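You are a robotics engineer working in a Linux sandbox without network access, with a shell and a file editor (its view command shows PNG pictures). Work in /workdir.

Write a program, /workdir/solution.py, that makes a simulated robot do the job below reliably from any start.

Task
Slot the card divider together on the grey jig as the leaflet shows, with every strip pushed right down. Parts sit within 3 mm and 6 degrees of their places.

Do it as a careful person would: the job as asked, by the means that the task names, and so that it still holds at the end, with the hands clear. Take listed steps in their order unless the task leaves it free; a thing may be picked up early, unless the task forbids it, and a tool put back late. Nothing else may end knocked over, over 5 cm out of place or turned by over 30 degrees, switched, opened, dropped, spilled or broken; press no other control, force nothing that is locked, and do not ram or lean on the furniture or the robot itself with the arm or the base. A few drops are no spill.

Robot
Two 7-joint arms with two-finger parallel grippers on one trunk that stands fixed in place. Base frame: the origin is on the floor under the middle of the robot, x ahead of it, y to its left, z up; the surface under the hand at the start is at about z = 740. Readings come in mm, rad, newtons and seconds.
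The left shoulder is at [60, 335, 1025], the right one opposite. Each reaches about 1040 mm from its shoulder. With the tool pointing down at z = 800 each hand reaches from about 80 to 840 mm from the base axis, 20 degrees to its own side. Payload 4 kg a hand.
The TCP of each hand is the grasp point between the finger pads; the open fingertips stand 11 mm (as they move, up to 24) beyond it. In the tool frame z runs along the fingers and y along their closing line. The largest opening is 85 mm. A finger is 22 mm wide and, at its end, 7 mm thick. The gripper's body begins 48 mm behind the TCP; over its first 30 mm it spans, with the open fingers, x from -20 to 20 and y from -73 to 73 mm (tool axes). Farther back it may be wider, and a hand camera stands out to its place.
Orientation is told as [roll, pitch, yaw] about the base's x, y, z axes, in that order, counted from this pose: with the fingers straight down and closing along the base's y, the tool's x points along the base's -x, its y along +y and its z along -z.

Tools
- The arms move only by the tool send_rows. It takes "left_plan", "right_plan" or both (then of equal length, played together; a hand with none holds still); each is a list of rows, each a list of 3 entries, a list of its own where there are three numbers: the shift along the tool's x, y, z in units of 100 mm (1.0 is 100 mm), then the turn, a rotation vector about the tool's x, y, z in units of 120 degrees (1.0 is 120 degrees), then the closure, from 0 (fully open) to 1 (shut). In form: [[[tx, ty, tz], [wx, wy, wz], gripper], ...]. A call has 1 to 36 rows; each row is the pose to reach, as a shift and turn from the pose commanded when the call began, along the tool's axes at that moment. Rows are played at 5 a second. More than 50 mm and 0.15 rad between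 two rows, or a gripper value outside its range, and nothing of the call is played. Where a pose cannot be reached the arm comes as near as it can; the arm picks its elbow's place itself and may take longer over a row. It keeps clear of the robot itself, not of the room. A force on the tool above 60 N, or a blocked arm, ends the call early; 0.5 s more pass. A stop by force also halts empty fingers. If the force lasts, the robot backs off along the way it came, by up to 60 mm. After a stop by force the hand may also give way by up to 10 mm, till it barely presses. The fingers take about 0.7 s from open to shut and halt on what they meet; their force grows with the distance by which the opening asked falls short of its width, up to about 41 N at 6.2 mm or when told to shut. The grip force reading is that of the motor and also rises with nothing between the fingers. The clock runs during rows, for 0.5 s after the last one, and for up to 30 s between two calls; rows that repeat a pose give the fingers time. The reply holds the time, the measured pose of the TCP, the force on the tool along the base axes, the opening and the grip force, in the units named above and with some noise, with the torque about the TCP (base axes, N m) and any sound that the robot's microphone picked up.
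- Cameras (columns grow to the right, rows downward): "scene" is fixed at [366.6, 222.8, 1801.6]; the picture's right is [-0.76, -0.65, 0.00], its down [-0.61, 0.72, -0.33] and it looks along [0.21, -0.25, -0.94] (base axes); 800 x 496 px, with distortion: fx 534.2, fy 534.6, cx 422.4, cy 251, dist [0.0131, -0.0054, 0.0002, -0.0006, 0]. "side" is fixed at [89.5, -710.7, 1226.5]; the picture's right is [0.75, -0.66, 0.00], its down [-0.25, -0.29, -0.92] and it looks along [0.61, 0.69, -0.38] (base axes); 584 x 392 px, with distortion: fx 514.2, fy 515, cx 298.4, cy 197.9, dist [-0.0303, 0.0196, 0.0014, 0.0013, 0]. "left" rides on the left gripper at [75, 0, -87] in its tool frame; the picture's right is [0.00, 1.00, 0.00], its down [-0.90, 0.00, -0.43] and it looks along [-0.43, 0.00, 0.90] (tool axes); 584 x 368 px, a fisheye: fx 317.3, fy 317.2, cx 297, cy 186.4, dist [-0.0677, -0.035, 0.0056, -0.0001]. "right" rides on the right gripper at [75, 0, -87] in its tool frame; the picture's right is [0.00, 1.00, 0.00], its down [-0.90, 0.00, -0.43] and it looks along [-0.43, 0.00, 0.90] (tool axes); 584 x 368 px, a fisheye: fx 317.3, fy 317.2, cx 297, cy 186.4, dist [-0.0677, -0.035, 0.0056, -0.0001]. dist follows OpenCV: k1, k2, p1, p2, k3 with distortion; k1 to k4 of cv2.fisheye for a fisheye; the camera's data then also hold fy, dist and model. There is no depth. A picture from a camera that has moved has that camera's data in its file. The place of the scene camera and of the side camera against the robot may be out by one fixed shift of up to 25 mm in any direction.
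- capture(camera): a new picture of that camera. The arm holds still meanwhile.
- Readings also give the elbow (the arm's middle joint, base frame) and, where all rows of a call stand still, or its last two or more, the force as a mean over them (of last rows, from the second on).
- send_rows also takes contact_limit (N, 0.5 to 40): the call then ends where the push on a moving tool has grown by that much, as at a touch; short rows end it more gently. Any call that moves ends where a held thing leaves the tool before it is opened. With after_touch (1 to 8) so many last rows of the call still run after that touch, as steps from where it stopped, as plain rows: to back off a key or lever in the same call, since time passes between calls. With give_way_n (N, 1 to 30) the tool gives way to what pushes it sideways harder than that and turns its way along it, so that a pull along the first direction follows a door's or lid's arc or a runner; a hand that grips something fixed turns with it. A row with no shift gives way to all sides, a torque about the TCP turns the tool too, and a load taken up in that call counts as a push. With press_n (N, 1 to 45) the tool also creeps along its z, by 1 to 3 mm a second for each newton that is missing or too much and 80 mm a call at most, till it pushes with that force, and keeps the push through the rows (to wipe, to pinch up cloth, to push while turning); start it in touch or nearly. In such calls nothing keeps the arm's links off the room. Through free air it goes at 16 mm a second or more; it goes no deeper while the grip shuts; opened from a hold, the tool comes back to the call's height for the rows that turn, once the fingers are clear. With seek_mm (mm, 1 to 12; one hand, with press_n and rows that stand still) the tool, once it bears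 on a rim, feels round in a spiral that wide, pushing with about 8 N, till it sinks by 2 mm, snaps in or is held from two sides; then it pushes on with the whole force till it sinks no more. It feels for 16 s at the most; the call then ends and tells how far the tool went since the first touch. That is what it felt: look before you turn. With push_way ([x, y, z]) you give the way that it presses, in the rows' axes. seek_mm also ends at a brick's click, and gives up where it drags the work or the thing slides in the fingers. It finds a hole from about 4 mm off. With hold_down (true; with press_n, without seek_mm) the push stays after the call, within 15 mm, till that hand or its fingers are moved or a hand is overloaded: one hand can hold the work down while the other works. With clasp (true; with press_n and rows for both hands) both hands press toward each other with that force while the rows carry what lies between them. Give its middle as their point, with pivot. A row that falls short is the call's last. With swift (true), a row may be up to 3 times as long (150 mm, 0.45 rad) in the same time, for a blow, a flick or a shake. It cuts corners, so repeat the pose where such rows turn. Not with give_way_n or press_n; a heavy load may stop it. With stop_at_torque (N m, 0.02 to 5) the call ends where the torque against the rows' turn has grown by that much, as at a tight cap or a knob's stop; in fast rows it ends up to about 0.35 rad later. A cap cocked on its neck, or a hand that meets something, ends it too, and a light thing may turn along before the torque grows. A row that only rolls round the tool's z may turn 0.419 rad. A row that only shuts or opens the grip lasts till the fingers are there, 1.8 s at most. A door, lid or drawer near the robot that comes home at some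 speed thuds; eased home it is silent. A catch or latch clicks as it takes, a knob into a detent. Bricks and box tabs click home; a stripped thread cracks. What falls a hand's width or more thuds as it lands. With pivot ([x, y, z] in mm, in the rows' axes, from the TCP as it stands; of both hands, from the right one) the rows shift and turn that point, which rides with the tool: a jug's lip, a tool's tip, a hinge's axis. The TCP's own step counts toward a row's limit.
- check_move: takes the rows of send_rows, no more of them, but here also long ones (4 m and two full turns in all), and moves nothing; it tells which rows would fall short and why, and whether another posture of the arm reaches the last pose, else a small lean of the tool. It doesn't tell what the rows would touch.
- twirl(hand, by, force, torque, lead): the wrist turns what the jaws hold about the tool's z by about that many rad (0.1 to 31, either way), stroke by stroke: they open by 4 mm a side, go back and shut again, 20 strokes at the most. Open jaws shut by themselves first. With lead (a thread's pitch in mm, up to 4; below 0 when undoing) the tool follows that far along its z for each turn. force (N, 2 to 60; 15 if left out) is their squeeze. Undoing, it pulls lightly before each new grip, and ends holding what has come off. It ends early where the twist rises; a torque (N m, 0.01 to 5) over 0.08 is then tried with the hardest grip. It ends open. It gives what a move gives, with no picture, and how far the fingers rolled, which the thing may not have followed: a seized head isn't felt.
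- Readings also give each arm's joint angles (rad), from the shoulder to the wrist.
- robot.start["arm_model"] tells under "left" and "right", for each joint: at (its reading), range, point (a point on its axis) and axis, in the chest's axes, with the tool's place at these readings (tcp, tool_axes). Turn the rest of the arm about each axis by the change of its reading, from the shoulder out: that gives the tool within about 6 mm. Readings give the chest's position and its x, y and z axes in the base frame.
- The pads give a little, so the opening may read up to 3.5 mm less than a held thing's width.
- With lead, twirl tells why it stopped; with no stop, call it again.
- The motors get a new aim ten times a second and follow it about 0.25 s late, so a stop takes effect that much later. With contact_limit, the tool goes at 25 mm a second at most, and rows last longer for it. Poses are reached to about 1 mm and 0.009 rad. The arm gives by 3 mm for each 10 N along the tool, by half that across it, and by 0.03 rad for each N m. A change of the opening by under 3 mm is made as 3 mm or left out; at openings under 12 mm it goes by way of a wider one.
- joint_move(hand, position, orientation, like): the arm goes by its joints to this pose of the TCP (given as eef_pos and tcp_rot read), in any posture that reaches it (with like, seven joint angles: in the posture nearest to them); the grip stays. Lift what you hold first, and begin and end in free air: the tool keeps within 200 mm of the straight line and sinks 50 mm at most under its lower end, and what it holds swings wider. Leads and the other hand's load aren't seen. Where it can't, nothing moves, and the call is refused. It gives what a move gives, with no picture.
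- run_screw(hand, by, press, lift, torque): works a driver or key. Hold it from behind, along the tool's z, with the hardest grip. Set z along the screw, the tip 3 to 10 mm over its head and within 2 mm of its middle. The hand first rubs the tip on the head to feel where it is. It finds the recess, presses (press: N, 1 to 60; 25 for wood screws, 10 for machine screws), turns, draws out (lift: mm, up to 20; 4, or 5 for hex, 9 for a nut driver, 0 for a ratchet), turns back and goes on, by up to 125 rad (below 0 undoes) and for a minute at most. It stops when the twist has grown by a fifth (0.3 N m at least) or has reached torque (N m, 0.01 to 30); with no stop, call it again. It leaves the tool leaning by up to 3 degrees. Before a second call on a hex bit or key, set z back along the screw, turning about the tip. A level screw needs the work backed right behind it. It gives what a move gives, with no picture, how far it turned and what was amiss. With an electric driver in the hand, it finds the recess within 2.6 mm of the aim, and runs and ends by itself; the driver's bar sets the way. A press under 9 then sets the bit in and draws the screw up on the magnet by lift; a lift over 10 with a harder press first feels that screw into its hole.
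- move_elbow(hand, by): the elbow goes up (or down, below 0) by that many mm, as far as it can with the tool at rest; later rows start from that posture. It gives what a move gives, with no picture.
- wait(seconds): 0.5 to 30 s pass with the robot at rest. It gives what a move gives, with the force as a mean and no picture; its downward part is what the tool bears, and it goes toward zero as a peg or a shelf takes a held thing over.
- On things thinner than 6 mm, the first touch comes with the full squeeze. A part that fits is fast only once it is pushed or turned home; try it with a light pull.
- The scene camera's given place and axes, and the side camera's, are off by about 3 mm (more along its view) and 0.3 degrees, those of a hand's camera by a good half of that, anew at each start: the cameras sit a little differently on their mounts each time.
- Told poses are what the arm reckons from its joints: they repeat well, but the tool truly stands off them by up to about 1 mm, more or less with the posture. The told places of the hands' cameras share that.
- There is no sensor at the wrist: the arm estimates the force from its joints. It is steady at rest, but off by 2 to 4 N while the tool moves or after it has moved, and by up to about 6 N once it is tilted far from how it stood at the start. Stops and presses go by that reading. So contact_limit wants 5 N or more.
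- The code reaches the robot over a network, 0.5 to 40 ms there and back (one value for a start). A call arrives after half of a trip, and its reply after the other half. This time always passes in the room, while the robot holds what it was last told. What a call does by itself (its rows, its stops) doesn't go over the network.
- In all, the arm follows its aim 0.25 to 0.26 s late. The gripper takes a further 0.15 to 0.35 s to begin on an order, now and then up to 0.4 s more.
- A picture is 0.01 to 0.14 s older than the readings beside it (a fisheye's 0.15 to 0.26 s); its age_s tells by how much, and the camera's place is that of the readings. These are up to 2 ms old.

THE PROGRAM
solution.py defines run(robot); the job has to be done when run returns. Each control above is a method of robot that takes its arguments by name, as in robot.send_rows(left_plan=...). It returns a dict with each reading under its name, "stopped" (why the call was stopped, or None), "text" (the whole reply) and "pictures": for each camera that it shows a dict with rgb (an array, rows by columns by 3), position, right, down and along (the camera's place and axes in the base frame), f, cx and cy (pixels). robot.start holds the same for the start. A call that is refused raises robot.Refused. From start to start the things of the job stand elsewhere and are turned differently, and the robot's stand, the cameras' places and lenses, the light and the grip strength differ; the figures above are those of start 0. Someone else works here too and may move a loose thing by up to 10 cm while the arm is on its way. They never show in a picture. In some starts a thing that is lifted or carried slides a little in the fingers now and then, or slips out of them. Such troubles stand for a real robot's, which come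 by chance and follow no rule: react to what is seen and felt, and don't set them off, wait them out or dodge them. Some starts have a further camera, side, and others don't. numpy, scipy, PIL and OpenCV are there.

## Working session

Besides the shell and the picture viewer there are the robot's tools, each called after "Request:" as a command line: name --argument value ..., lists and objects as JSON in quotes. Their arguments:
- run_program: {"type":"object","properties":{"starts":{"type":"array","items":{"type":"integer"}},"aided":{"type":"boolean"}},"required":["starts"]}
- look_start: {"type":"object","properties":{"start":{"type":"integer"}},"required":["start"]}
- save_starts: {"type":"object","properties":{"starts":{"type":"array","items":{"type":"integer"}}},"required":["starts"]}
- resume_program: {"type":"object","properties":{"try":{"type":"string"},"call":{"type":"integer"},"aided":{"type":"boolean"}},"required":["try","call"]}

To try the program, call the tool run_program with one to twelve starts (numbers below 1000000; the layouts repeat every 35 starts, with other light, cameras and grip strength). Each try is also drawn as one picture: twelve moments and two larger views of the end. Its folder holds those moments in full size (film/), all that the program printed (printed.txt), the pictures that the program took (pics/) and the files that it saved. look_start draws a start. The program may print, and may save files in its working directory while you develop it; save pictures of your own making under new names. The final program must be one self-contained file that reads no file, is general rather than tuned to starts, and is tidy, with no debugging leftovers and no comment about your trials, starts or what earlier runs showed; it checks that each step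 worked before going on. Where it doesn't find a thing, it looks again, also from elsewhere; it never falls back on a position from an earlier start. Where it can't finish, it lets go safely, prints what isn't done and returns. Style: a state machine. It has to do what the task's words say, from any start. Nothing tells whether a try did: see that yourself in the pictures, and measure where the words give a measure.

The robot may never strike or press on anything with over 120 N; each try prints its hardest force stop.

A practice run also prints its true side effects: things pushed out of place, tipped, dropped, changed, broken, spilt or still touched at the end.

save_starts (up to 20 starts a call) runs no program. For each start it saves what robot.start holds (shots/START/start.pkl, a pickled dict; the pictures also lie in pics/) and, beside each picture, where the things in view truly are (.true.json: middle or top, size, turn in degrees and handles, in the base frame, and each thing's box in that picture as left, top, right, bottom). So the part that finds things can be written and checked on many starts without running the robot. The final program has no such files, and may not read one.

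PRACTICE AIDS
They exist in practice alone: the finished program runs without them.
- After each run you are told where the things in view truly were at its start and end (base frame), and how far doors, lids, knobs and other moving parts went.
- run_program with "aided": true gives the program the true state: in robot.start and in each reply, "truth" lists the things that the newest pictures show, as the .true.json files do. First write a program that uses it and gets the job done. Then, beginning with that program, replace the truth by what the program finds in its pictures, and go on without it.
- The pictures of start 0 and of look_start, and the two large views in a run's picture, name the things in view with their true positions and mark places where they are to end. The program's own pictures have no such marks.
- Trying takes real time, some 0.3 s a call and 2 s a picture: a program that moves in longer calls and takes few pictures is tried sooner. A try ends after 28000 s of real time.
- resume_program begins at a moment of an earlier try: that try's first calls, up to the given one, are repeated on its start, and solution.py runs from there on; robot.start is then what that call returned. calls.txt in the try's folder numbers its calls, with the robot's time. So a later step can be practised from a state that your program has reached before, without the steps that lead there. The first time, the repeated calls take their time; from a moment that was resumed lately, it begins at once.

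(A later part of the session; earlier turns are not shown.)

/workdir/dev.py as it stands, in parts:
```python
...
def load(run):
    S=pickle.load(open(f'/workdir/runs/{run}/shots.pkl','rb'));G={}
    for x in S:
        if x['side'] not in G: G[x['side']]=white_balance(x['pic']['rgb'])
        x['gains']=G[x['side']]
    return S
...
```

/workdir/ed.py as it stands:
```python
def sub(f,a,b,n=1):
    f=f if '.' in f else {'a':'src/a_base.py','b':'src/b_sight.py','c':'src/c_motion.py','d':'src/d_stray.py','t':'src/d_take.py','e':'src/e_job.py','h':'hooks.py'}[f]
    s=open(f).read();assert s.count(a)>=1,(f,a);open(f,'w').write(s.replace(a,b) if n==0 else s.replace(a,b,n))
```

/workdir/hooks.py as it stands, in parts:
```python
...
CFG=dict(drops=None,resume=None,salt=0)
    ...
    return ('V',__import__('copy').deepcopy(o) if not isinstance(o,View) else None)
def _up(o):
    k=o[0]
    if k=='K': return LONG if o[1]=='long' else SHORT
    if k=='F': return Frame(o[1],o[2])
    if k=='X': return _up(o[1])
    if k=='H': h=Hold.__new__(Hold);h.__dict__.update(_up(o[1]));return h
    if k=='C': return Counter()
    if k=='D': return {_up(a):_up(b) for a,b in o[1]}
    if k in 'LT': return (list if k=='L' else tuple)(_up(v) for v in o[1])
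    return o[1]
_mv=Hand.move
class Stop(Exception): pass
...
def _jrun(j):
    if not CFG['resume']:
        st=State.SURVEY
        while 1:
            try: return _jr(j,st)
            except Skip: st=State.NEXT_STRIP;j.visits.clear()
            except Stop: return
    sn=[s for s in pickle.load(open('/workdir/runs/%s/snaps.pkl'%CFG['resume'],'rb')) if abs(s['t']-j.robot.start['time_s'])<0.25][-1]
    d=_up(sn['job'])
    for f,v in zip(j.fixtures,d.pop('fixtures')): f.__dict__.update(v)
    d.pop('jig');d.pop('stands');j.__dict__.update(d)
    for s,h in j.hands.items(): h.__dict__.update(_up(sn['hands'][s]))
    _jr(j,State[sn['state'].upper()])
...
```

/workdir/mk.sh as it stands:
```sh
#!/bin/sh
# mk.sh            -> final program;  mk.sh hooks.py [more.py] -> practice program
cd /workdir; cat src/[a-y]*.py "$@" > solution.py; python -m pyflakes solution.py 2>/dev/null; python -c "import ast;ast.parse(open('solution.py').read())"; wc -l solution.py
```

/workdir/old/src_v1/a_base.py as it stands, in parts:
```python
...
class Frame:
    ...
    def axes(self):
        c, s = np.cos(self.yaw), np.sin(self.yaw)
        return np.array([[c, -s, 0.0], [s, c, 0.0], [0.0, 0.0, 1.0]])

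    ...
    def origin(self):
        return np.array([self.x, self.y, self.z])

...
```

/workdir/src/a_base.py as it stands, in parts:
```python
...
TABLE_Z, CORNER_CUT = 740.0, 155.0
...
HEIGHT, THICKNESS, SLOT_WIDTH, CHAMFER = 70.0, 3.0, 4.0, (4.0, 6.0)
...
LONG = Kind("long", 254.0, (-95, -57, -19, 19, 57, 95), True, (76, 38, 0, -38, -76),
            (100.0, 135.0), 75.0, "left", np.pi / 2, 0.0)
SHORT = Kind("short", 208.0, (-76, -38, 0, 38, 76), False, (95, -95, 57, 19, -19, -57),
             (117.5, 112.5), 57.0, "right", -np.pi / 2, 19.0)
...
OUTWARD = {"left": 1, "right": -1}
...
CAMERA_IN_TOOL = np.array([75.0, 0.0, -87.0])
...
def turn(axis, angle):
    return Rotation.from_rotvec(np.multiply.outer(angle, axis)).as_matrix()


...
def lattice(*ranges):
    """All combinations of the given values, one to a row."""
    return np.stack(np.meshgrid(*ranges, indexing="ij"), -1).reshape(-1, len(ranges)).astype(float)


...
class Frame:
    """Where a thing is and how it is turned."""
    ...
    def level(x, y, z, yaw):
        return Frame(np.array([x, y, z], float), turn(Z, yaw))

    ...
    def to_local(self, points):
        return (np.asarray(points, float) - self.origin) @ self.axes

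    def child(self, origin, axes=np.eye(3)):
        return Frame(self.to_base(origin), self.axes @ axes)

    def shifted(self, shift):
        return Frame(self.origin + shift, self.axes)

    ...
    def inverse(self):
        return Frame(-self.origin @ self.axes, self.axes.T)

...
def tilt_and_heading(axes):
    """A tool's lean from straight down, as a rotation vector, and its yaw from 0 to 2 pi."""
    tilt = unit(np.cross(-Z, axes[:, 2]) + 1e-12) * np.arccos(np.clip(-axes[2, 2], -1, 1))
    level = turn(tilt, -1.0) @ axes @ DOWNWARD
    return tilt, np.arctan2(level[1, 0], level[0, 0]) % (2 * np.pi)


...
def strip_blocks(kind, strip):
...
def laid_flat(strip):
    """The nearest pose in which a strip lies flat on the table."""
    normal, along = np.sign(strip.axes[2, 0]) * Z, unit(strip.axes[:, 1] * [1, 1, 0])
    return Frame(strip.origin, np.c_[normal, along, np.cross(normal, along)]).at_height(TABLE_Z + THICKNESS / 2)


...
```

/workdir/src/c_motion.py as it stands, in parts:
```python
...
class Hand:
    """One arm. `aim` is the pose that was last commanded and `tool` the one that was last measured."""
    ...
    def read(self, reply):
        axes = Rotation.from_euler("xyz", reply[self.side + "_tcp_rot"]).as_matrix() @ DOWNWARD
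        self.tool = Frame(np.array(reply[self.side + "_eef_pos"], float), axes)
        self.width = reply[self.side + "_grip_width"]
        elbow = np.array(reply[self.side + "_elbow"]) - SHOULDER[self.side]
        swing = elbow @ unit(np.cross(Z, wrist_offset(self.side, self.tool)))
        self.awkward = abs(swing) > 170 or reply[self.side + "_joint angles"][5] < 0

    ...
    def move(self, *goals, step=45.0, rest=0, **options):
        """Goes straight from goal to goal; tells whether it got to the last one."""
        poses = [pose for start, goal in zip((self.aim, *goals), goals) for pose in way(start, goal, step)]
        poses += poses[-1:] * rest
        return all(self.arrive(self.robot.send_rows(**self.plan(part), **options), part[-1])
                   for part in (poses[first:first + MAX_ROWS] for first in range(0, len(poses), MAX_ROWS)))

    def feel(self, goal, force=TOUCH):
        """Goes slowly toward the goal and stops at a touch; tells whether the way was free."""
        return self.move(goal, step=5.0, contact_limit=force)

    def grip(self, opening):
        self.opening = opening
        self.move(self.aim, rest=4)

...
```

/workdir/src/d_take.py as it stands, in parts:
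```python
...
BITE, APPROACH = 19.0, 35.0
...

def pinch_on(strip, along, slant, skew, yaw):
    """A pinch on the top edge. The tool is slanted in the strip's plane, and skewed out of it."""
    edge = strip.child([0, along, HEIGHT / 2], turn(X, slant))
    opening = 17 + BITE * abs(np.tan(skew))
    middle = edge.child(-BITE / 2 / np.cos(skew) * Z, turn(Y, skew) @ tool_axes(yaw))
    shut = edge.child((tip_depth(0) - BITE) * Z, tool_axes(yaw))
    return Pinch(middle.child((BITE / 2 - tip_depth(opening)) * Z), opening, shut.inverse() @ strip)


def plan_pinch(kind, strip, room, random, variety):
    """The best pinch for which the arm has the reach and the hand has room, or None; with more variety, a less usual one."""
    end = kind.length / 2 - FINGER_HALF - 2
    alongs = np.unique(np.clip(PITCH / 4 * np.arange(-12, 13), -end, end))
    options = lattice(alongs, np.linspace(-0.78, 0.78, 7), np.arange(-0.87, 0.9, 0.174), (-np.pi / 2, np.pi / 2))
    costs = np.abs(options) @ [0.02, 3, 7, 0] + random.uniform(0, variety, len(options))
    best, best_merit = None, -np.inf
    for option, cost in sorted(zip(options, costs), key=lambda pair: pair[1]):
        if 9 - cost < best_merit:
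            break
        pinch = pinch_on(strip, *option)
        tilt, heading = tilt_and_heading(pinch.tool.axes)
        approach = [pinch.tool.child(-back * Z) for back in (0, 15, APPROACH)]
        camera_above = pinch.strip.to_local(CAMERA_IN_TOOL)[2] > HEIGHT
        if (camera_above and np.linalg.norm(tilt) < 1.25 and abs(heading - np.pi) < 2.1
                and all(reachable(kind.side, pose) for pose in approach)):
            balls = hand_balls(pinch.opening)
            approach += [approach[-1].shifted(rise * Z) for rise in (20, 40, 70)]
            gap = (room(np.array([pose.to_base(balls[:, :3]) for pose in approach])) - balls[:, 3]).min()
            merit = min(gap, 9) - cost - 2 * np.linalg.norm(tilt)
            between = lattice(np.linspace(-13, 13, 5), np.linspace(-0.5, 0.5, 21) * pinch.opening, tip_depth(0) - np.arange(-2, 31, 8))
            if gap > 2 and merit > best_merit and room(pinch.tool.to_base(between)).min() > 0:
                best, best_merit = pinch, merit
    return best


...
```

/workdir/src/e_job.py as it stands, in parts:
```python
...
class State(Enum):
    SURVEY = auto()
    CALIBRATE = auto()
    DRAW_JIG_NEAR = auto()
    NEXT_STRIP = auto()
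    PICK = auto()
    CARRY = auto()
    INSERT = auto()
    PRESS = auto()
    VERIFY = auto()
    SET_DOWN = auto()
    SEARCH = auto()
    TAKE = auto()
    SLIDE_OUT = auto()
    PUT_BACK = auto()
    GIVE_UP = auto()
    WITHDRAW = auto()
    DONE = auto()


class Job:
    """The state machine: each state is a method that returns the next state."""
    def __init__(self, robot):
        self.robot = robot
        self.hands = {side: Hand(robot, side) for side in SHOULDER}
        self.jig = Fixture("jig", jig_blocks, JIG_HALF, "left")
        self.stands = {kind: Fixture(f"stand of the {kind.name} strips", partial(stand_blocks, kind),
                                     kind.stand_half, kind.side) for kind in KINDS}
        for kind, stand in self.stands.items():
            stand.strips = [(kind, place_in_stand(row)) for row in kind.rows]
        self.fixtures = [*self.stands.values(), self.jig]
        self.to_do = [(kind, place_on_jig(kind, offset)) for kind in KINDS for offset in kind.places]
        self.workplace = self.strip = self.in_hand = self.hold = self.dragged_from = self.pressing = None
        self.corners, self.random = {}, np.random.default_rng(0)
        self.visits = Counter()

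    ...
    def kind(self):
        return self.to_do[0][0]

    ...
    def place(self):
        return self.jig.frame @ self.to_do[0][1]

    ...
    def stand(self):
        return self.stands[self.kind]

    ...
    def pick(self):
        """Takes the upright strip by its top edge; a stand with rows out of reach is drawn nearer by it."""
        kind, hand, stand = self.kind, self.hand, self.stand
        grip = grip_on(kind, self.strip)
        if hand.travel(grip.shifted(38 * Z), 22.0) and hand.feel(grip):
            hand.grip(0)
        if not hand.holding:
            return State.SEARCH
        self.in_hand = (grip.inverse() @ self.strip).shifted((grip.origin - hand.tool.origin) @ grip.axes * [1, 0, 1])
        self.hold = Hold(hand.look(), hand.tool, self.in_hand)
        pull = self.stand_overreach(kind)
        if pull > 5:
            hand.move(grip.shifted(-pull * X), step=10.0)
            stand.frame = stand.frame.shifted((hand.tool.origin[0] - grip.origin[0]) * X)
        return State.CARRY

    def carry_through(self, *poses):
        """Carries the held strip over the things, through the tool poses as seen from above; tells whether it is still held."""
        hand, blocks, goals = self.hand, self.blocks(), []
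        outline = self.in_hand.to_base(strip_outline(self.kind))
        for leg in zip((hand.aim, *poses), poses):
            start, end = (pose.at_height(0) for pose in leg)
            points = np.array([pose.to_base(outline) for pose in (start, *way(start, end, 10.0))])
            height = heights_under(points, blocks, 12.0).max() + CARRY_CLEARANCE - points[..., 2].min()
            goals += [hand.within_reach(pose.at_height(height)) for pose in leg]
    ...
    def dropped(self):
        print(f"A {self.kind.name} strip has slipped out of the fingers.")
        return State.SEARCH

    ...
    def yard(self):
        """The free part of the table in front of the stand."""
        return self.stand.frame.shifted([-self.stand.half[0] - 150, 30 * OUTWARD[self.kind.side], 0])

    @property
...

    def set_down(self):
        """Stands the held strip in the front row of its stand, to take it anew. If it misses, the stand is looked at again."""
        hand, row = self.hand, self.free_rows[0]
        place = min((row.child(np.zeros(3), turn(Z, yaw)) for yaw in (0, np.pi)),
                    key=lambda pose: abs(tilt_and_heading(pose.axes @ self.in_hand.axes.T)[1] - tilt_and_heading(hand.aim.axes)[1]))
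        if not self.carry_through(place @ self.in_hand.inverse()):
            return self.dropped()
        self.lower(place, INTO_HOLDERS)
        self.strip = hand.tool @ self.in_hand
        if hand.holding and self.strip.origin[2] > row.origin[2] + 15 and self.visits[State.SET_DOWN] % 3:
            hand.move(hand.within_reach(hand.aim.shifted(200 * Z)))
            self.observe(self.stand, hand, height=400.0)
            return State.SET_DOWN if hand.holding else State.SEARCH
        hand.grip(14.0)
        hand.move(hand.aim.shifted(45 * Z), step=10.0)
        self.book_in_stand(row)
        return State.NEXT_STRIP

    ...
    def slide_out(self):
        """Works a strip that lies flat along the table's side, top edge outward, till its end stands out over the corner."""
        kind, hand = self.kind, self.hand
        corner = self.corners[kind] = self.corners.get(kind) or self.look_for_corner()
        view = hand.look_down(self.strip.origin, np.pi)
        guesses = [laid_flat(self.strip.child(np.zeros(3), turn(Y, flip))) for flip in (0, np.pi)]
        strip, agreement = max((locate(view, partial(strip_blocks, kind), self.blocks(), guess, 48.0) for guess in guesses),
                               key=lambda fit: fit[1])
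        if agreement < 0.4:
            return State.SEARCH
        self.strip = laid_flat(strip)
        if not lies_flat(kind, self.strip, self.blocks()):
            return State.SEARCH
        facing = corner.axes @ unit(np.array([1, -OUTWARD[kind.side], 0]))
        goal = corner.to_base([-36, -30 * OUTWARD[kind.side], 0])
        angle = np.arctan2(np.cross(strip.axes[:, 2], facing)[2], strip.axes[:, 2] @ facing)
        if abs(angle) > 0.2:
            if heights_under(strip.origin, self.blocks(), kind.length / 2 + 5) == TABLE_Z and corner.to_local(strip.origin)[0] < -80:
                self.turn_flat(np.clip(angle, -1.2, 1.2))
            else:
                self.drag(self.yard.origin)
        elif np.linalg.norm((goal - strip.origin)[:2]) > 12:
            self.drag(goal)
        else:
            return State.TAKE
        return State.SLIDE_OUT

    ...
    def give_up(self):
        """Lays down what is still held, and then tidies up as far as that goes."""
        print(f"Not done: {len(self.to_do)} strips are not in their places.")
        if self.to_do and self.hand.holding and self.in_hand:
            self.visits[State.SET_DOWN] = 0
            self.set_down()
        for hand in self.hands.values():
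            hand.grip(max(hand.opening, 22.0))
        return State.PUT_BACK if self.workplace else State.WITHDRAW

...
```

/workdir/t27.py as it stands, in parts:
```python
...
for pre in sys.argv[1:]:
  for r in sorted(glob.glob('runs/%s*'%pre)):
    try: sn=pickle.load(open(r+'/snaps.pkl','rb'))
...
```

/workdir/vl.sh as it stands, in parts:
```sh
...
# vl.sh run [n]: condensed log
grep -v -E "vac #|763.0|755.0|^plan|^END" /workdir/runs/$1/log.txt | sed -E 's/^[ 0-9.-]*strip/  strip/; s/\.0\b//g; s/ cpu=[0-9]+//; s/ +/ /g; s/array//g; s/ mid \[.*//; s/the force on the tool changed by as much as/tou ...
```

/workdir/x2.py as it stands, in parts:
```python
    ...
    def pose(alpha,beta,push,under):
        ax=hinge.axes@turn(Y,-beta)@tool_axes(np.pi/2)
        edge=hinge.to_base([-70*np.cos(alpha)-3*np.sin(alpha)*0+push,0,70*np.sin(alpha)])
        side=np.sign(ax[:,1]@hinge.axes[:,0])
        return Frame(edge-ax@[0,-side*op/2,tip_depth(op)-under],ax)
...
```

View /workdir/v/a.png

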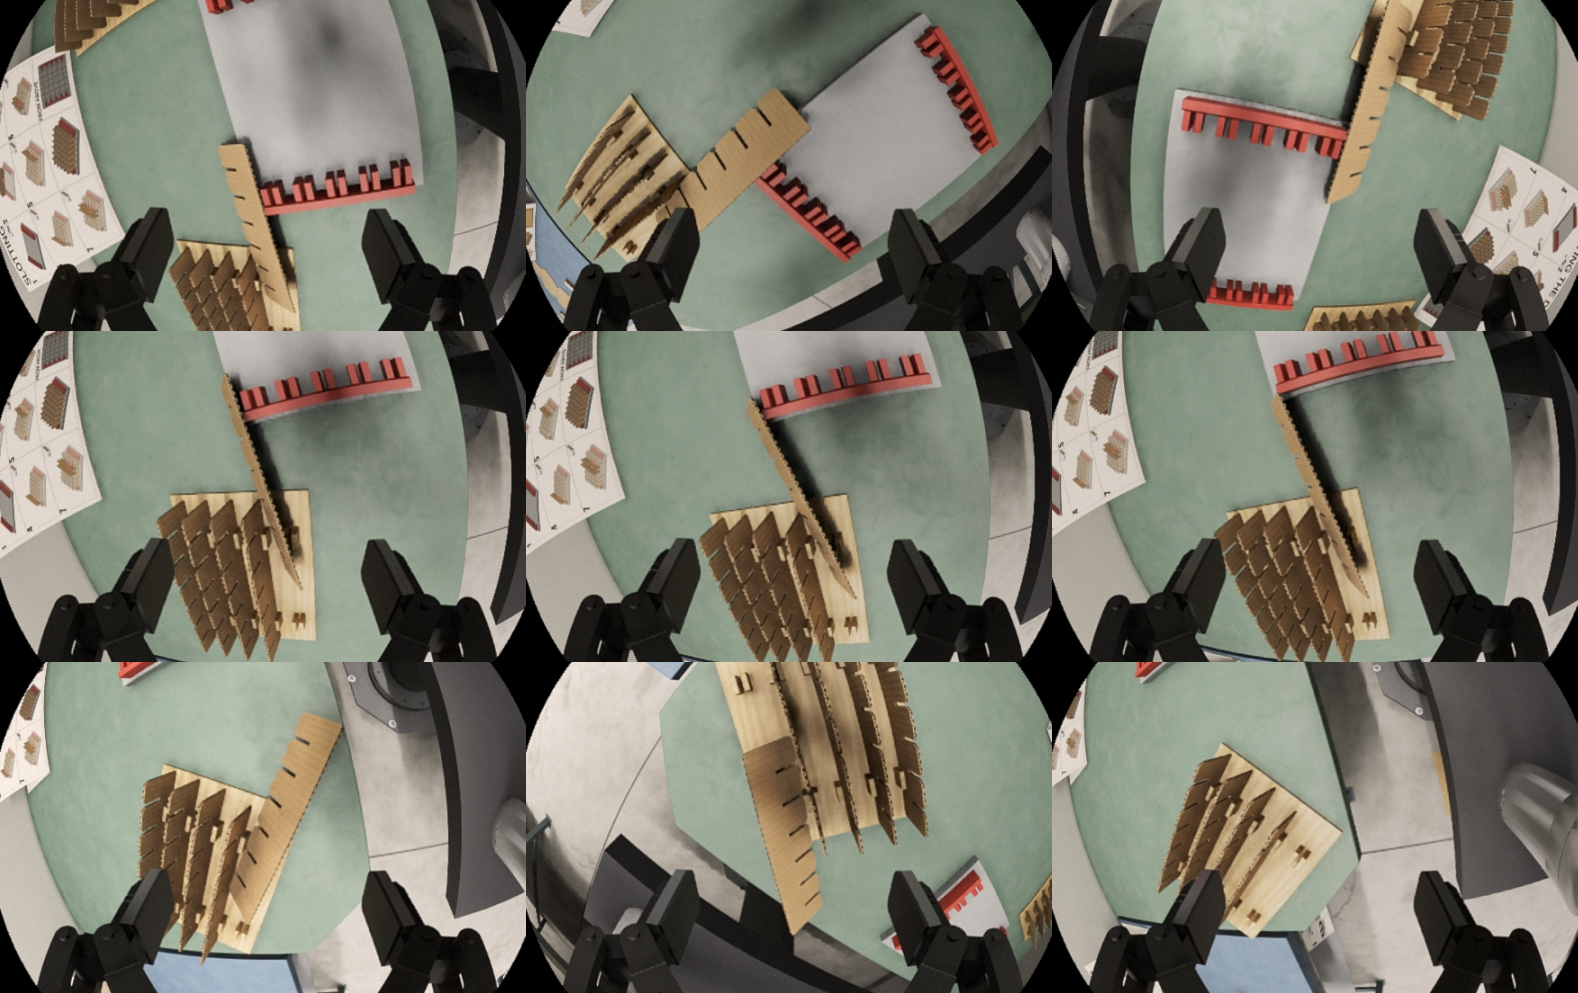

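```bash
cd /workdir; cat > e.py <<'E'
from ed import sub
sub('t','''def pinch_on(strip, along, slant, skew, yaw):
    """A pinch on the top edge. The tool is slanted in the strip's plane, and skewed out of it."""
    edge = strip.child([0, along, HEIGHT / 2], turn(X, slant))
''','''def pinch_on(strip, flip, along, slant, skew, yaw):
    """A pinch on the top edge or, with a flip, on the other. The tool is slanted in the strip's plane, and skewed out of it."""
    edge = strip.turned(Y, flip).child([0, along, HEIGHT / 2], turn(X, slant))
''')
sub('t','''    options = lattice(alongs, np.linspace(-0.78, 0.78, 7), np.arange(-0.87, 0.9, 0.174), (-np.pi / 2, np.pi / 2))
    costs = np.abs(options) @ [0.02, 3, 7, 0] + random''','''    options = lattice((0, np.pi), alongs, np.linspace(-0.78, 0.78, 7), np.arange(-0.87, 0.9, 0.174), (-np.pi / 2, np.pi / 2))
    costs = np.abs(options) @ [8, 0.02, 3, 7, 0] + random''')
sub('t','''pinch.strip.to_local(CAMERA_IN_TOOL)[2] > HEIGHT''','''abs(pinch.strip.to_local(CAMERA_IN_TOOL)[2]) > HEIGHT''')
sub('a','''    def shifted(self, shift):''','''    def turned(self, axis, angle):
        return Frame(self.origin, self.axes @ turn(axis, angle))

    def shifted(self, shift):''')
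sub('e','''    SLIDE_OUT = auto()
''','''    LAY_FLAT = auto()
    SLIDE_OUT = auto()
''')
sub('e','''        return self.stand.frame.shifted([-self.stand.half[0] - 150, 30 * OUTWARD[self.kind.side], 0])
''','''        ahead = max(self.stand.frame.origin[0] - self.stand.half[0] - 150, self.jig.home.origin[0] - 330)
        return Frame.level(ahead, self.stand.home.origin[1] + 30 * OUTWARD[self.kind.side], TABLE_Z, 0)

    @property
    def upside_down(self):
        return self.in_hand.axes[2, 2] > 0
''')
sub('e','''    def set_down(self):''','''    def way_round(self, place, heading):
        """A place for the held strip, as it is or end for end: whichever has the hand's yaw nearer to the heading."""
        return min((place.turned(Z, yaw) for yaw in (0, np.pi)),
                   key=lambda pose: abs(tilt_and_heading(pose.axes @ self.in_hand.axes.T)[1] - heading))

    def set_down(self):''')
sub('e','''        place = min((row.child(np.zeros(3), turn(Z, yaw)) for yaw in (0, np.pi)),
                    key=lambda pose: abs(tilt_and_heading(pose.axes @ self.in_hand.axes.T)[1] - tilt_and_heading(hand.aim.axes)[1]))
''','''        place = self.way_round(row, tilt_and_heading(hand.aim.axes)[1])
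''')
sub('e','''        return State.SET_DOWN if hand.holding else State.SEARCH

    def drag(''','''        if not hand.holding:
            return State.SEARCH
        return State.LAY_FLAT if self.upside_down else State.SET_DOWN

    def lay_flat(self):
        """Leans a strip that hangs upside down on the open table, top edge outward, and lets it sink onto its face."""
        hand = self.hand
        leaning = self.yard.shifted(20 * Z).turned(X, np.pi + 0.6 * OUTWARD[self.kind.side]).turned(Z, np.pi / 2)
        tool = self.way_round(leaning, np.pi) @ self.in_hand.inverse()
        if not self.carry_through(tool):
            return self.dropped()
        hand.feel(tool)
        self.strip = hand.tool @ self.in_hand
        hand.grip(50.0)
        hand.move(hand.aim.child(-APPROACH * Z), step=8.0)
        return State.SEARCH

    def drag(''')
sub('e','''laid_flat(self.strip.child(np.zeros(3), turn(Y, flip)))''','''laid_flat(self.strip.turned(Y, flip))''')
sub('e','''            self.set_down()
''','''            (self.lay_flat if self.upside_down else self.set_down)()
''')
E
python e.py; grep -n "np.zeros(3), turn" src/*.py
cat > t28.py <<'E'
# offline: where the top edge gave no pinch, does the other edge give one?
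import sys,glob,pickle,time
src=''.join(open('src/'+f).read() for f in('a_base.py','b_sight.py','c_motion.py','d_stray.py','d_take.py','e_job.py'))
exec(src)
h=open('hooks.py').read();exec(h[h.index('def _up(o)'):h.index('_mv=Hand.move')])
np.set_printoptions(precision=0,suppress=True,linewidth=200)
for pre in sys.argv[1:]:
  for r in sorted(glob.glob('runs/%s*'%pre)):
    try: sn=pickle.load(open(r+'/snaps.pkl','rb'))
    except Exception: continue
    L=open(r+'/log.txt').read().split('\n')
    for s in sn:
        if s['state']!='take': continue
        i=[k for k,l in enumerate(L) if 'TAKE n=' in l and ' t=%.0f '%s['t'] in l][0]
        if 'pinch None' not in L[i+1]: continue
        d=_up(s['job']);k=d['to_do'][0][0];B=[]
        for f,body in zip(d['fixtures'],(partial(stand_blocks,LONG),partial(stand_blocks,SHORT),jig_blocks)):
            B+=body(f['frame'])+[b for kk,p in f['strips'] for b in strip_blocks(kk,f['frame']@p)]
        S=d['strip'];t=time.time();p=plan_pinch(k,S,partial(clearance,blocks=B,corner=d['corners'].get(k)),np.random.default_rng(0),1)
        c=[l.split()[0] for l in open(r+'/calls.txt') if len(l.split())>2 and l.split()[0].isdigit() and abs(float(l.split()[1])-s['t'])<0.06]
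        print(r[5:],k.name,'t%.0f'%s['t'],'call',c[-1:],'z%.0f up%.0f'%(S.origin[2]-740,np.degrees(np.arccos(S.axes[2,2]))),p and (S.to_local(p.tool.origin),'op%.0f'%p.opening,'lean%.0f'%np.degrees(np.linalg.norm(tilt_and_heading(p.tool.axes)[0])),'flip' if p.strip.axes[2,2]>0 else 'top'),'%.0fs'%(time.time()-t),flush=True)
E
(timeout 560 python t28.py 051 > v/o1.txt 2>&1 &  timeout 560 python t28.py 049 044 > v/o2.txt 2>&1; wait); cat v/o1.txt v/o2.txt
```

```text
051_start443 short t678 call ['326'] z13 up83 None 19s
051_start443 short t748 call ['349'] z6 up91 None 20s
051_start443 short t807 call ['370'] z1 up89 None 21s
051_start443 short t1113 call ['499'] z4 up87 None 9s
051_start443 short t1444 call ['643'] z4 up87 None 9s
051_start444 long t239 call ['92'] z22 up87 (array([  7., 105., -36.]), 'op28', 'lean63', 'flip') 11s
051_start444 long t286 call ['113'] z6 up87 None 11s
051_start444 long t333 call ['133'] z6 up87 None 10s
051_start444 long t378 call ['152'] z6 up87 None 9s
051_start444 long t687 call ['295'] z36 up37 None 17s
051_start444 short t1255 call ['566'] z94 up90 None 16s
051_start445 long t144 call ['59'] z32 up127 (array([  0.,  10., -40.]), 'op17', 'lean53', 'flip') 2s
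051_start445 long t198 call ['79'] z35 up149 (array([  0.,   9., -40.]), 'op17', 'lean31', 'flip') 1s
051_start445 long t247 call ['99'] z36 up148 (array([  0.,  10., -40.]), 'op17', 'lean32', 'flip') 1s
051_start445 long t323 call ['130'] z35 up145 (array([ -0.,   9., -40.]), 'op17', 'lean35', 'flip') 1s
051_start445 long t377 call ['151'] z36 up137 (array([  0.,  22., -40.]), 'op17', 'lean48', 'flip') 1s
051_start446 short t1002 call ['480'] z13 up82 None 17s
051_start446 short t1060 call ['500'] z5 up91 None 19s
051_start447 short t699 call ['340'] z4 up92 None 9s
049_start437 short t1215 call ['553'] z13 up83 None 17s
049_start440 long t686 call ['321'] z17 up117 (array([-10.,  -0., -29.]), 'op40', 'lean13', 'flip') 19s
049_start440 long t735 call ['341'] z5 up96 None 11s
049_start442 long t602 call ['285'] z18 up116 (array([-10.,   0., -29.]), 'op40', 'lean14', 'flip') 18s
049_start442 long t648 call ['305'] z7 up97 None 10s
044_start419 short t882 call ['422'] z53 up4 (array([  0., -19.,  40.]), 'op17', 'lean4', 'top') 11s
044_start420 long t453 call ['214'] z5 up95 None 9s
044_start420 long t501 call ['234'] z3 up92 None 8s
044_start420 long t644 call ['296'] z2 up90 None 20s
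044_start422 short t579 call ['279'] z82 up126 (array([ -7.,  19., -36.]), 'op28', 'lean26', 'flip') 3s
044_start422 short t732 call ['341'] z74 up148 (array([  7.,  -0., -36.]), 'op28', 'lean3', 'flip') 1s
044_start422 short t818 call ['376'] z78 up149 (array([ -7., -10., -36.]), 'op28', 'lean3', 'flip') 1s
044_start422 short t896 call ['406'] z69 up126 (array([  7., -66., -36.]), 'op28', 'lean37', 'flip') 3s
044_start422 short t1053 call ['474'] z82 up147 (array([ -7.,  -9., -36.]), 'op28', 'lean5', 'flip') 1s
044_start422 short t1126 call ['507'] z79 up143 (array([  5.,  -2., -38.]), 'op24', 'lean26', 'flip') 1s
044_start422 short t1206 call ['540'] z80 up151 (array([  5.,  -1., -39.]), 'op24', 'lean16', 'flip') 1s
044_start422 short t1534 call ['691'] z5 up85 None 7s
044_start424 long t458 call ['188'] z37 up73 None 9s
044_start424 short t1604 call ['724'] z6 up85 None 9s
044_start425 long t411 call ['198'] z5 up93 None 7s
```

```bash
cd /workdir; cat > x12.py <<'E'
def _ver(j): raise Stop
Job.verify=_ver
_jr0=Job.run
def _jr1(j):
    import glob
    t=j.robot.start['time_s'];p=np.array(j.robot.start['left_eef_pos']+j.robot.start['right_eef_pos'])
    for f in sorted(glob.glob('/workdir/runs/0[4-9]*/snaps.pkl')):
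        for s in pickle.load(open(f,'rb')):
            if abs(s['t']-t)<0.25 and not CFG['resume'] and np.abs(np.r_[_up(s['hands']['left'])['tool'].origin,_up(s['hands']['right'])['tool'].origin]-p).max()<3: CFG['resume']=f.split('/')[-2]
    print('resume',CFG['resume'])
    try: _jr0(j)
    except Stop: pass
Job.run=_jr1
E
./mk.sh hooks.py x12.py; grep -n "lay_flat\|'take'" sq.py | head
```

```text
1628 solution.py
```

Request:
resume_program --try "051_start445" --call 59 --aided true

```text
start 445: the program ran to its end; ended at 388 s after 103 calls; force stops 0; side effects: dv long1 is still touched; picture: runs/052_start445/film.png
truly, at the start (base frame, mm): divider jig middle [728.0, -134.0, 763.0], turned -90.0 degrees; long divider strip middle [649.0, 217.0, 781.0], turned -98.0 degrees; long divider strip middle [687.0, 212.0, 781.0], turned -98.0 degrees; long divider strip middle [724.0, 207.0, 781.0], turned -98.0 degrees; long divider strip middle [762.0, 202.0, 781.0], turned -98.0 degrees; long divider strip middle [800.0, 197.0, 781.0], turned -98.0 degrees; short divider strip middle [633.0, -425.0, 781.0], turned -90.0 degrees; short divider strip middle [671.0, -425.0, 781.0], turned -90.0 degrees; short divider strip middle [709.0, -425.0, 781.0], turned -90.0 degrees; short divider strip middle [747.0, -425.0, 781.0], turned -90.0 degrees; short divider strip middle [785.0, -425.0, 781.0], turned -90.0 degrees; short divider strip middle [823.0, -425.0, 781.0], turned -90.0 degrees
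truly, at the end (base frame, mm): divider jig middle [464.0, -134.0, 763.0], turned -90.0 degrees; long divider strip middle [540.0, -135.0, 795.0], turned 90.0 degrees; long divider strip middle [625.0, 213.0, 781.0], turned -98.0 degrees; long divider strip middle [662.0, 207.0, 781.0], turned -98.0 degrees; long divider strip middle [700.0, 202.0, 781.0], turned -98.0 degrees; long divider strip middle [738.0, 196.0, 781.0], turned -98.0 degrees; short divider strip middle [633.0, -425.0, 781.0], turned -90.0 degrees; short divider strip middle [671.0, -425.0, 781.0], turned -90.0 degrees; short divider strip middle [709.0, -425.0, 781.0], turned -90.0 degrees; short divider strip middle [747.0, -425.0, 781.0], turned -90.0 degrees; short divider strip middle [785.0, -425.0, 781.0], turned -90.0 degrees; short divider strip middle [823.0, -425.0, 781.0], turned -90.0 degrees; short strip stand middle [728.0, -425.0, 755.0], turned -90.0 degrees; long strip stand middle [662.0, 207.0, 755.0], turned -98.0 degrees; divider leaflet middle [968.0, -159.0, 873.0], turned -91.0 degrees
resume 051_start445
```

```bash
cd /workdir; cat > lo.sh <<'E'
#!/bin/sh
cat runs/$1*/log.txt | grep -v -E "vac |locate|  slide " | sed -E 's/^( -?[0-9]\.[0-9]+)+//' | cut -c1-170 | head -${2:-40}
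E
chmod +x lo.sh; ./lo.sh 052
```

```text
plan {}
TAKE n=0 t=144 cpu=2
    pinch (array([  0.,  10., -40.]), 'op 17', 'tilt', array([  4., -53.,   0.]), 'head 269')
    stop l left hand out of reach, approached as far as  at [517.9  38.6 918.5] goal [518.71  46.72 817.91] F [-0.8  0.4  2. ] w 17.6
    stop l left hand out of reach, approached as far as  at [518.   38.7 918.4] goal [490.76  36.41 940.49] F [-0.7  0.5  1.9] w 17.6
SEARCH n=0 t=152 cpu=5
    strip #2-6 1.28 [578.3  43.1 770.9] yaw 1.2 pitch 4.4 up 125.5 | true [578.0, 44.0, 772.0] yaw 1 tilt 128 z [740.0, 805.0] mid [579.  42. 772.]
TAKE n=0 t=186 cpu=11
    pinch (array([ -0.,   1., -40.]), 'op 17', 'tilt', array([-13., -53.,   0.]), 'head 81')
    shut w 2.9
LAY_FLAT n=0 t=204 cpu=14
    stop l  the force on the tool changed by as much as  at [411.6 214.5 801. ] goal [411.39 213.95 793.06] F [-1.4  1.1  1. ] w 2.9
SEARCH n=0 t=218 cpu=14
    strip #9-13 1.39 [411.6 222.3 741.5] yaw -90.3 pitch 0.3 up 90.6 | true [411.0, 223.0, 741.0] yaw 90 tilt 90 z [740.0, 743.0] mid [413. 237. 768.]
SLIDE_OUT n=0 t=243 cpu=20
    corner #14 (358.1 442.3 740.0 | 132.85) guess (334.8 446.6 740.0 | 135.00)
    drag [0. 0. 0.] [ -8. 215.   0.] press
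SLIDE_OUT n=0 t=285 cpu=26
    drag [0. 0. 0.] [-4. 16.  0.] press
SLIDE_OUT n=0 t=299 cpu=29
TAKE n=0 t=302 cpu=30
    pinch (array([  5., -58.,  39.]), 'op 24', 'tilt', array([-68., -18.,   0.]), 'head 195')
    shut w 8.4
SET_DOWN n=0 t=314 cpu=31
    lowered dz -2.1
NEXT_STRIP n=0 t=337 cpu=31
PICK n=0 t=348 cpu=32
CARRY n=0 t=354 cpu=32
    hold #21 m 1.00 sink 0.4 tilt 0.0 (541.0 -135.2 848.8 | -0.27) true [541.0, -135.0, 849.0] yaw 180.0 tilt 0 z [814.0, 884.0]
INSERT n=0 t=359 cpu=33
    lowered dz 6.0
    hold #22 m 1.00 sink 6.1 tilt 0.2 (539.3 -135.1 795.3 | -0.33) true [540.0, -135.0, 795.0] yaw 180.0 tilt 0 z [760.0, 830.0]
PRESS n=0 t=381 cpu=33
VERIFY n=0 t=388 cpu=33
END todo 11 t 388.1 shift [array([-1.89,  0.01,  3.53]), array([-1.18,  0.94, -0.57])] [('(661.9 205.6 740.0 | -8.22)', '(724.8 206.6 740.0 | -8.01)'), ('(728.6 -425.2 74
```

Request:
resume_program --try "044_start422" --call 279 --aided true

```text
start 422: the program ran to its end; ended at 787 s after 92 calls; force stops 0; side effects: dv short1 is still touched; picture: runs/053_start422/film.png
truly, at the start (base frame, mm): divider jig middle [678.0, -34.0, 763.0], turned -90.0 degrees; long divider strip middle [601.0, 300.0, 781.0], turned -86.0 degrees; long divider strip middle [639.0, 302.0, 781.0], turned -86.0 degrees; long divider strip middle [677.0, 305.0, 781.0], turned -86.0 degrees; long divider strip middle [715.0, 308.0, 781.0], turned -86.0 degrees; long divider strip middle [753.0, 310.0, 781.0], turned -86.0 degrees; short divider strip middle [583.0, -325.0, 781.0], turned -90.0 degrees; short divider strip middle [621.0, -325.0, 781.0], turned -90.0 degrees; short divider strip middle [659.0, -325.0, 781.0], turned -90.0 degrees; short divider strip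 middle [697.0, -325.0, 781.0], turned -90.0 degrees; short divider strip middle [735.0, -325.0, 781.0], turned -90.0 degrees; short divider strip middle [773.0, -325.0, 781.0], turned -90.0 degrees; long strip stand middle [677.0, 305.0, 755.0], turned -86.0 degrees
truly, at the end (base frame, mm): divider jig middle [519.0, -33.0, 763.0], turned -90.0 degrees; long divider strip middle [595.0, -34.0, 795.0], turned -90.0 degrees; long divider strip middle [557.0, -34.0, 795.0], turned -90.0 degrees; long divider strip middle [519.0, -34.0, 795.0], turned -90.0 degrees; long divider strip middle [481.0, -34.0, 795.0], turned -90.0 degrees; long divider strip middle [443.0, -34.0, 795.0], turned -90.0 degrees; short divider strip middle [518.0, 61.0, 795.0], turned -180.0 degrees; short divider strip middle [600.0, -325.0, 781.0], turned -90.0 degrees; short divider strip middle [638.0, -325.0, 781.0], turned -90.0 degrees; short divider strip middle [676.0, -325.0, 781.0], turned -90.0 degrees; short divider strip middle [714.0, -324.0, 781.0], turned -90.0 degrees; short divider strip middle [752.0, -324.0, 781.0], turned -90.0 degrees; long strip stand middle [672.0, 305.0, 755.0], turned -85.0 degrees; divider leaflet middle [919.0, -8.0, 873.0], turned -93.0 degrees; short strip stand middle [657.0, -325.0, 755.0], turned -90.0 degrees
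resume 044_start422
```

Request:
resume_program --try "049_start440" --call 321 --aided true

```text
start 440: the program ran to its end; ended at 907 s after 84 calls; force stops 0; side effects: dv long3 is still touched; picture: runs/054_start440/film.png
truly, at the start (base frame, mm): divider jig middle [678.0, -84.0, 763.0], turned -90.0 degrees; long divider strip middle [605.0, 227.0, 781.0], turned -88.0 degrees; long divider strip middle [643.0, 228.0, 781.0], turned -88.0 degrees; long divider strip middle [681.0, 229.0, 781.0], turned -88.0 degrees; long divider strip middle [719.0, 231.0, 781.0], turned -88.0 degrees; long divider strip middle [757.0, 232.0, 781.0], turned -88.0 degrees; short divider strip middle [583.0, -375.0, 781.0], turned -90.0 degrees; short divider strip middle [621.0, -375.0, 781.0], turned -90.0 degrees; short divider strip middle [659.0, -375.0, 781.0], turned -90.0 degrees; short divider strip middle [697.0, -375.0, 781.0], turned -90.0 degrees; short divider strip middle [735.0, -375.0, 781.0], turned -90.0 degrees; short divider strip middle [773.0, -375.0, 781.0], turned -90.0 degrees; short strip stand middle [678.0, -375.0, 755.0], turned -90.0 degrees
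truly, at the end (base frame, mm): divider jig middle [509.0, -83.0, 763.0], turned -90.0 degrees; long divider strip middle [584.0, -83.0, 795.0], turned -90.0 degrees; long divider strip middle [547.0, -83.0, 795.0], turned -90.0 degrees; long divider strip middle [509.0, -83.0, 795.0], turned -90.0 degrees; long divider strip middle [696.0, 229.0, 781.0], turned -89.0 degrees; long divider strip middle [734.0, 230.0, 781.0], turned -89.0 degrees; short divider strip middle [583.0, -375.0, 781.0], turned -90.0 degrees; short divider strip middle [621.0, -375.0, 781.0], turned -90.0 degrees; short divider strip middle [659.0, -375.0, 781.0], turned -90.0 degrees; short divider strip middle [697.0, -375.0, 781.0], turned -90.0 degrees; short divider strip middle [735.0, -375.0, 781.0], turned -90.0 degrees; short divider strip middle [773.0, -375.0, 781.0], turned -90.0 degrees; short strip stand middle [678.0, -375.0, 755.0], turned -90.0 degrees; long strip stand middle [658.0, 229.0, 755.0], turned -89.0 degrees; divider leaflet middle [935.0, -62.0, 873.0], turned -90.0 degrees
resume 049_start440
```

Request:
resume_program --try "051_start444" --call 92 --aided true

```text
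start 444: the program ran to its end; ended at 462 s after 87 calls; force stops 0; side effects: dv long1 is still touched; picture: runs/055_start444/film.png
truly, at the start (base frame, mm): divider jig middle [678.0, -134.0, 763.0], turned -90.0 degrees; long divider strip middle [608.0, 201.0, 781.0], turned -94.0 degrees; long divider strip middle [646.0, 199.0, 781.0], turned -94.0 degrees; long divider strip middle [684.0, 196.0, 781.0], turned -94.0 degrees; long divider strip middle [722.0, 193.0, 781.0], turned -94.0 degrees; long divider strip middle [760.0, 190.0, 781.0], turned -94.0 degrees; short divider strip middle [583.0, -425.0, 781.0], turned -90.0 degrees; short divider strip middle [621.0, -425.0, 781.0], turned -90.0 degrees; short divider strip middle [659.0, -425.0, 781.0], turned -90.0 degrees; short divider strip middle [697.0, -425.0, 781.0], turned -90.0 degrees; short divider strip middle [735.0, -425.0, 781.0], turned -90.0 degrees; short divider strip middle [773.0, -425.0, 781.0], turned -90.0 degrees; short strip stand middle [678.0, -425.0, 755.0], turned -90.0 degrees
truly, at the end (base frame, mm): divider jig middle [465.0, -134.0, 763.0], turned -89.0 degrees; long divider strip middle [542.0, -133.0, 795.0], turned -90.0 degrees; long divider strip middle [616.0, 182.0, 781.0], turned -110.0 degrees; long divider strip middle [652.0, 169.0, 781.0], turned -110.0 degrees; long divider strip middle [688.0, 156.0, 781.0], turned -110.0 degrees; long divider strip middle [724.0, 143.0, 781.0], turned -110.0 degrees; short divider strip middle [583.0, -425.0, 781.0], turned -90.0 degrees; short divider strip middle [621.0, -425.0, 781.0], turned -90.0 degrees; short divider strip middle [659.0, -425.0, 781.0], turned -90.0 degrees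; short divider strip middle [697.0, -425.0, 781.0], turned -90.0 degrees; short divider strip middle [735.0, -425.0, 781.0], turned -90.0 degrees; short divider strip middle [773.0, -425.0, 781.0], turned -90.0 degrees; long strip stand middle [652.0, 169.0, 755.0], turned -110.0 degrees; short strip stand middle [678.0, -425.0, 755.0], turned -90.0 degrees; divider leaflet middle [931.0, -105.0, 873.0], turned -91.0 degrees
resume 051_start444
```

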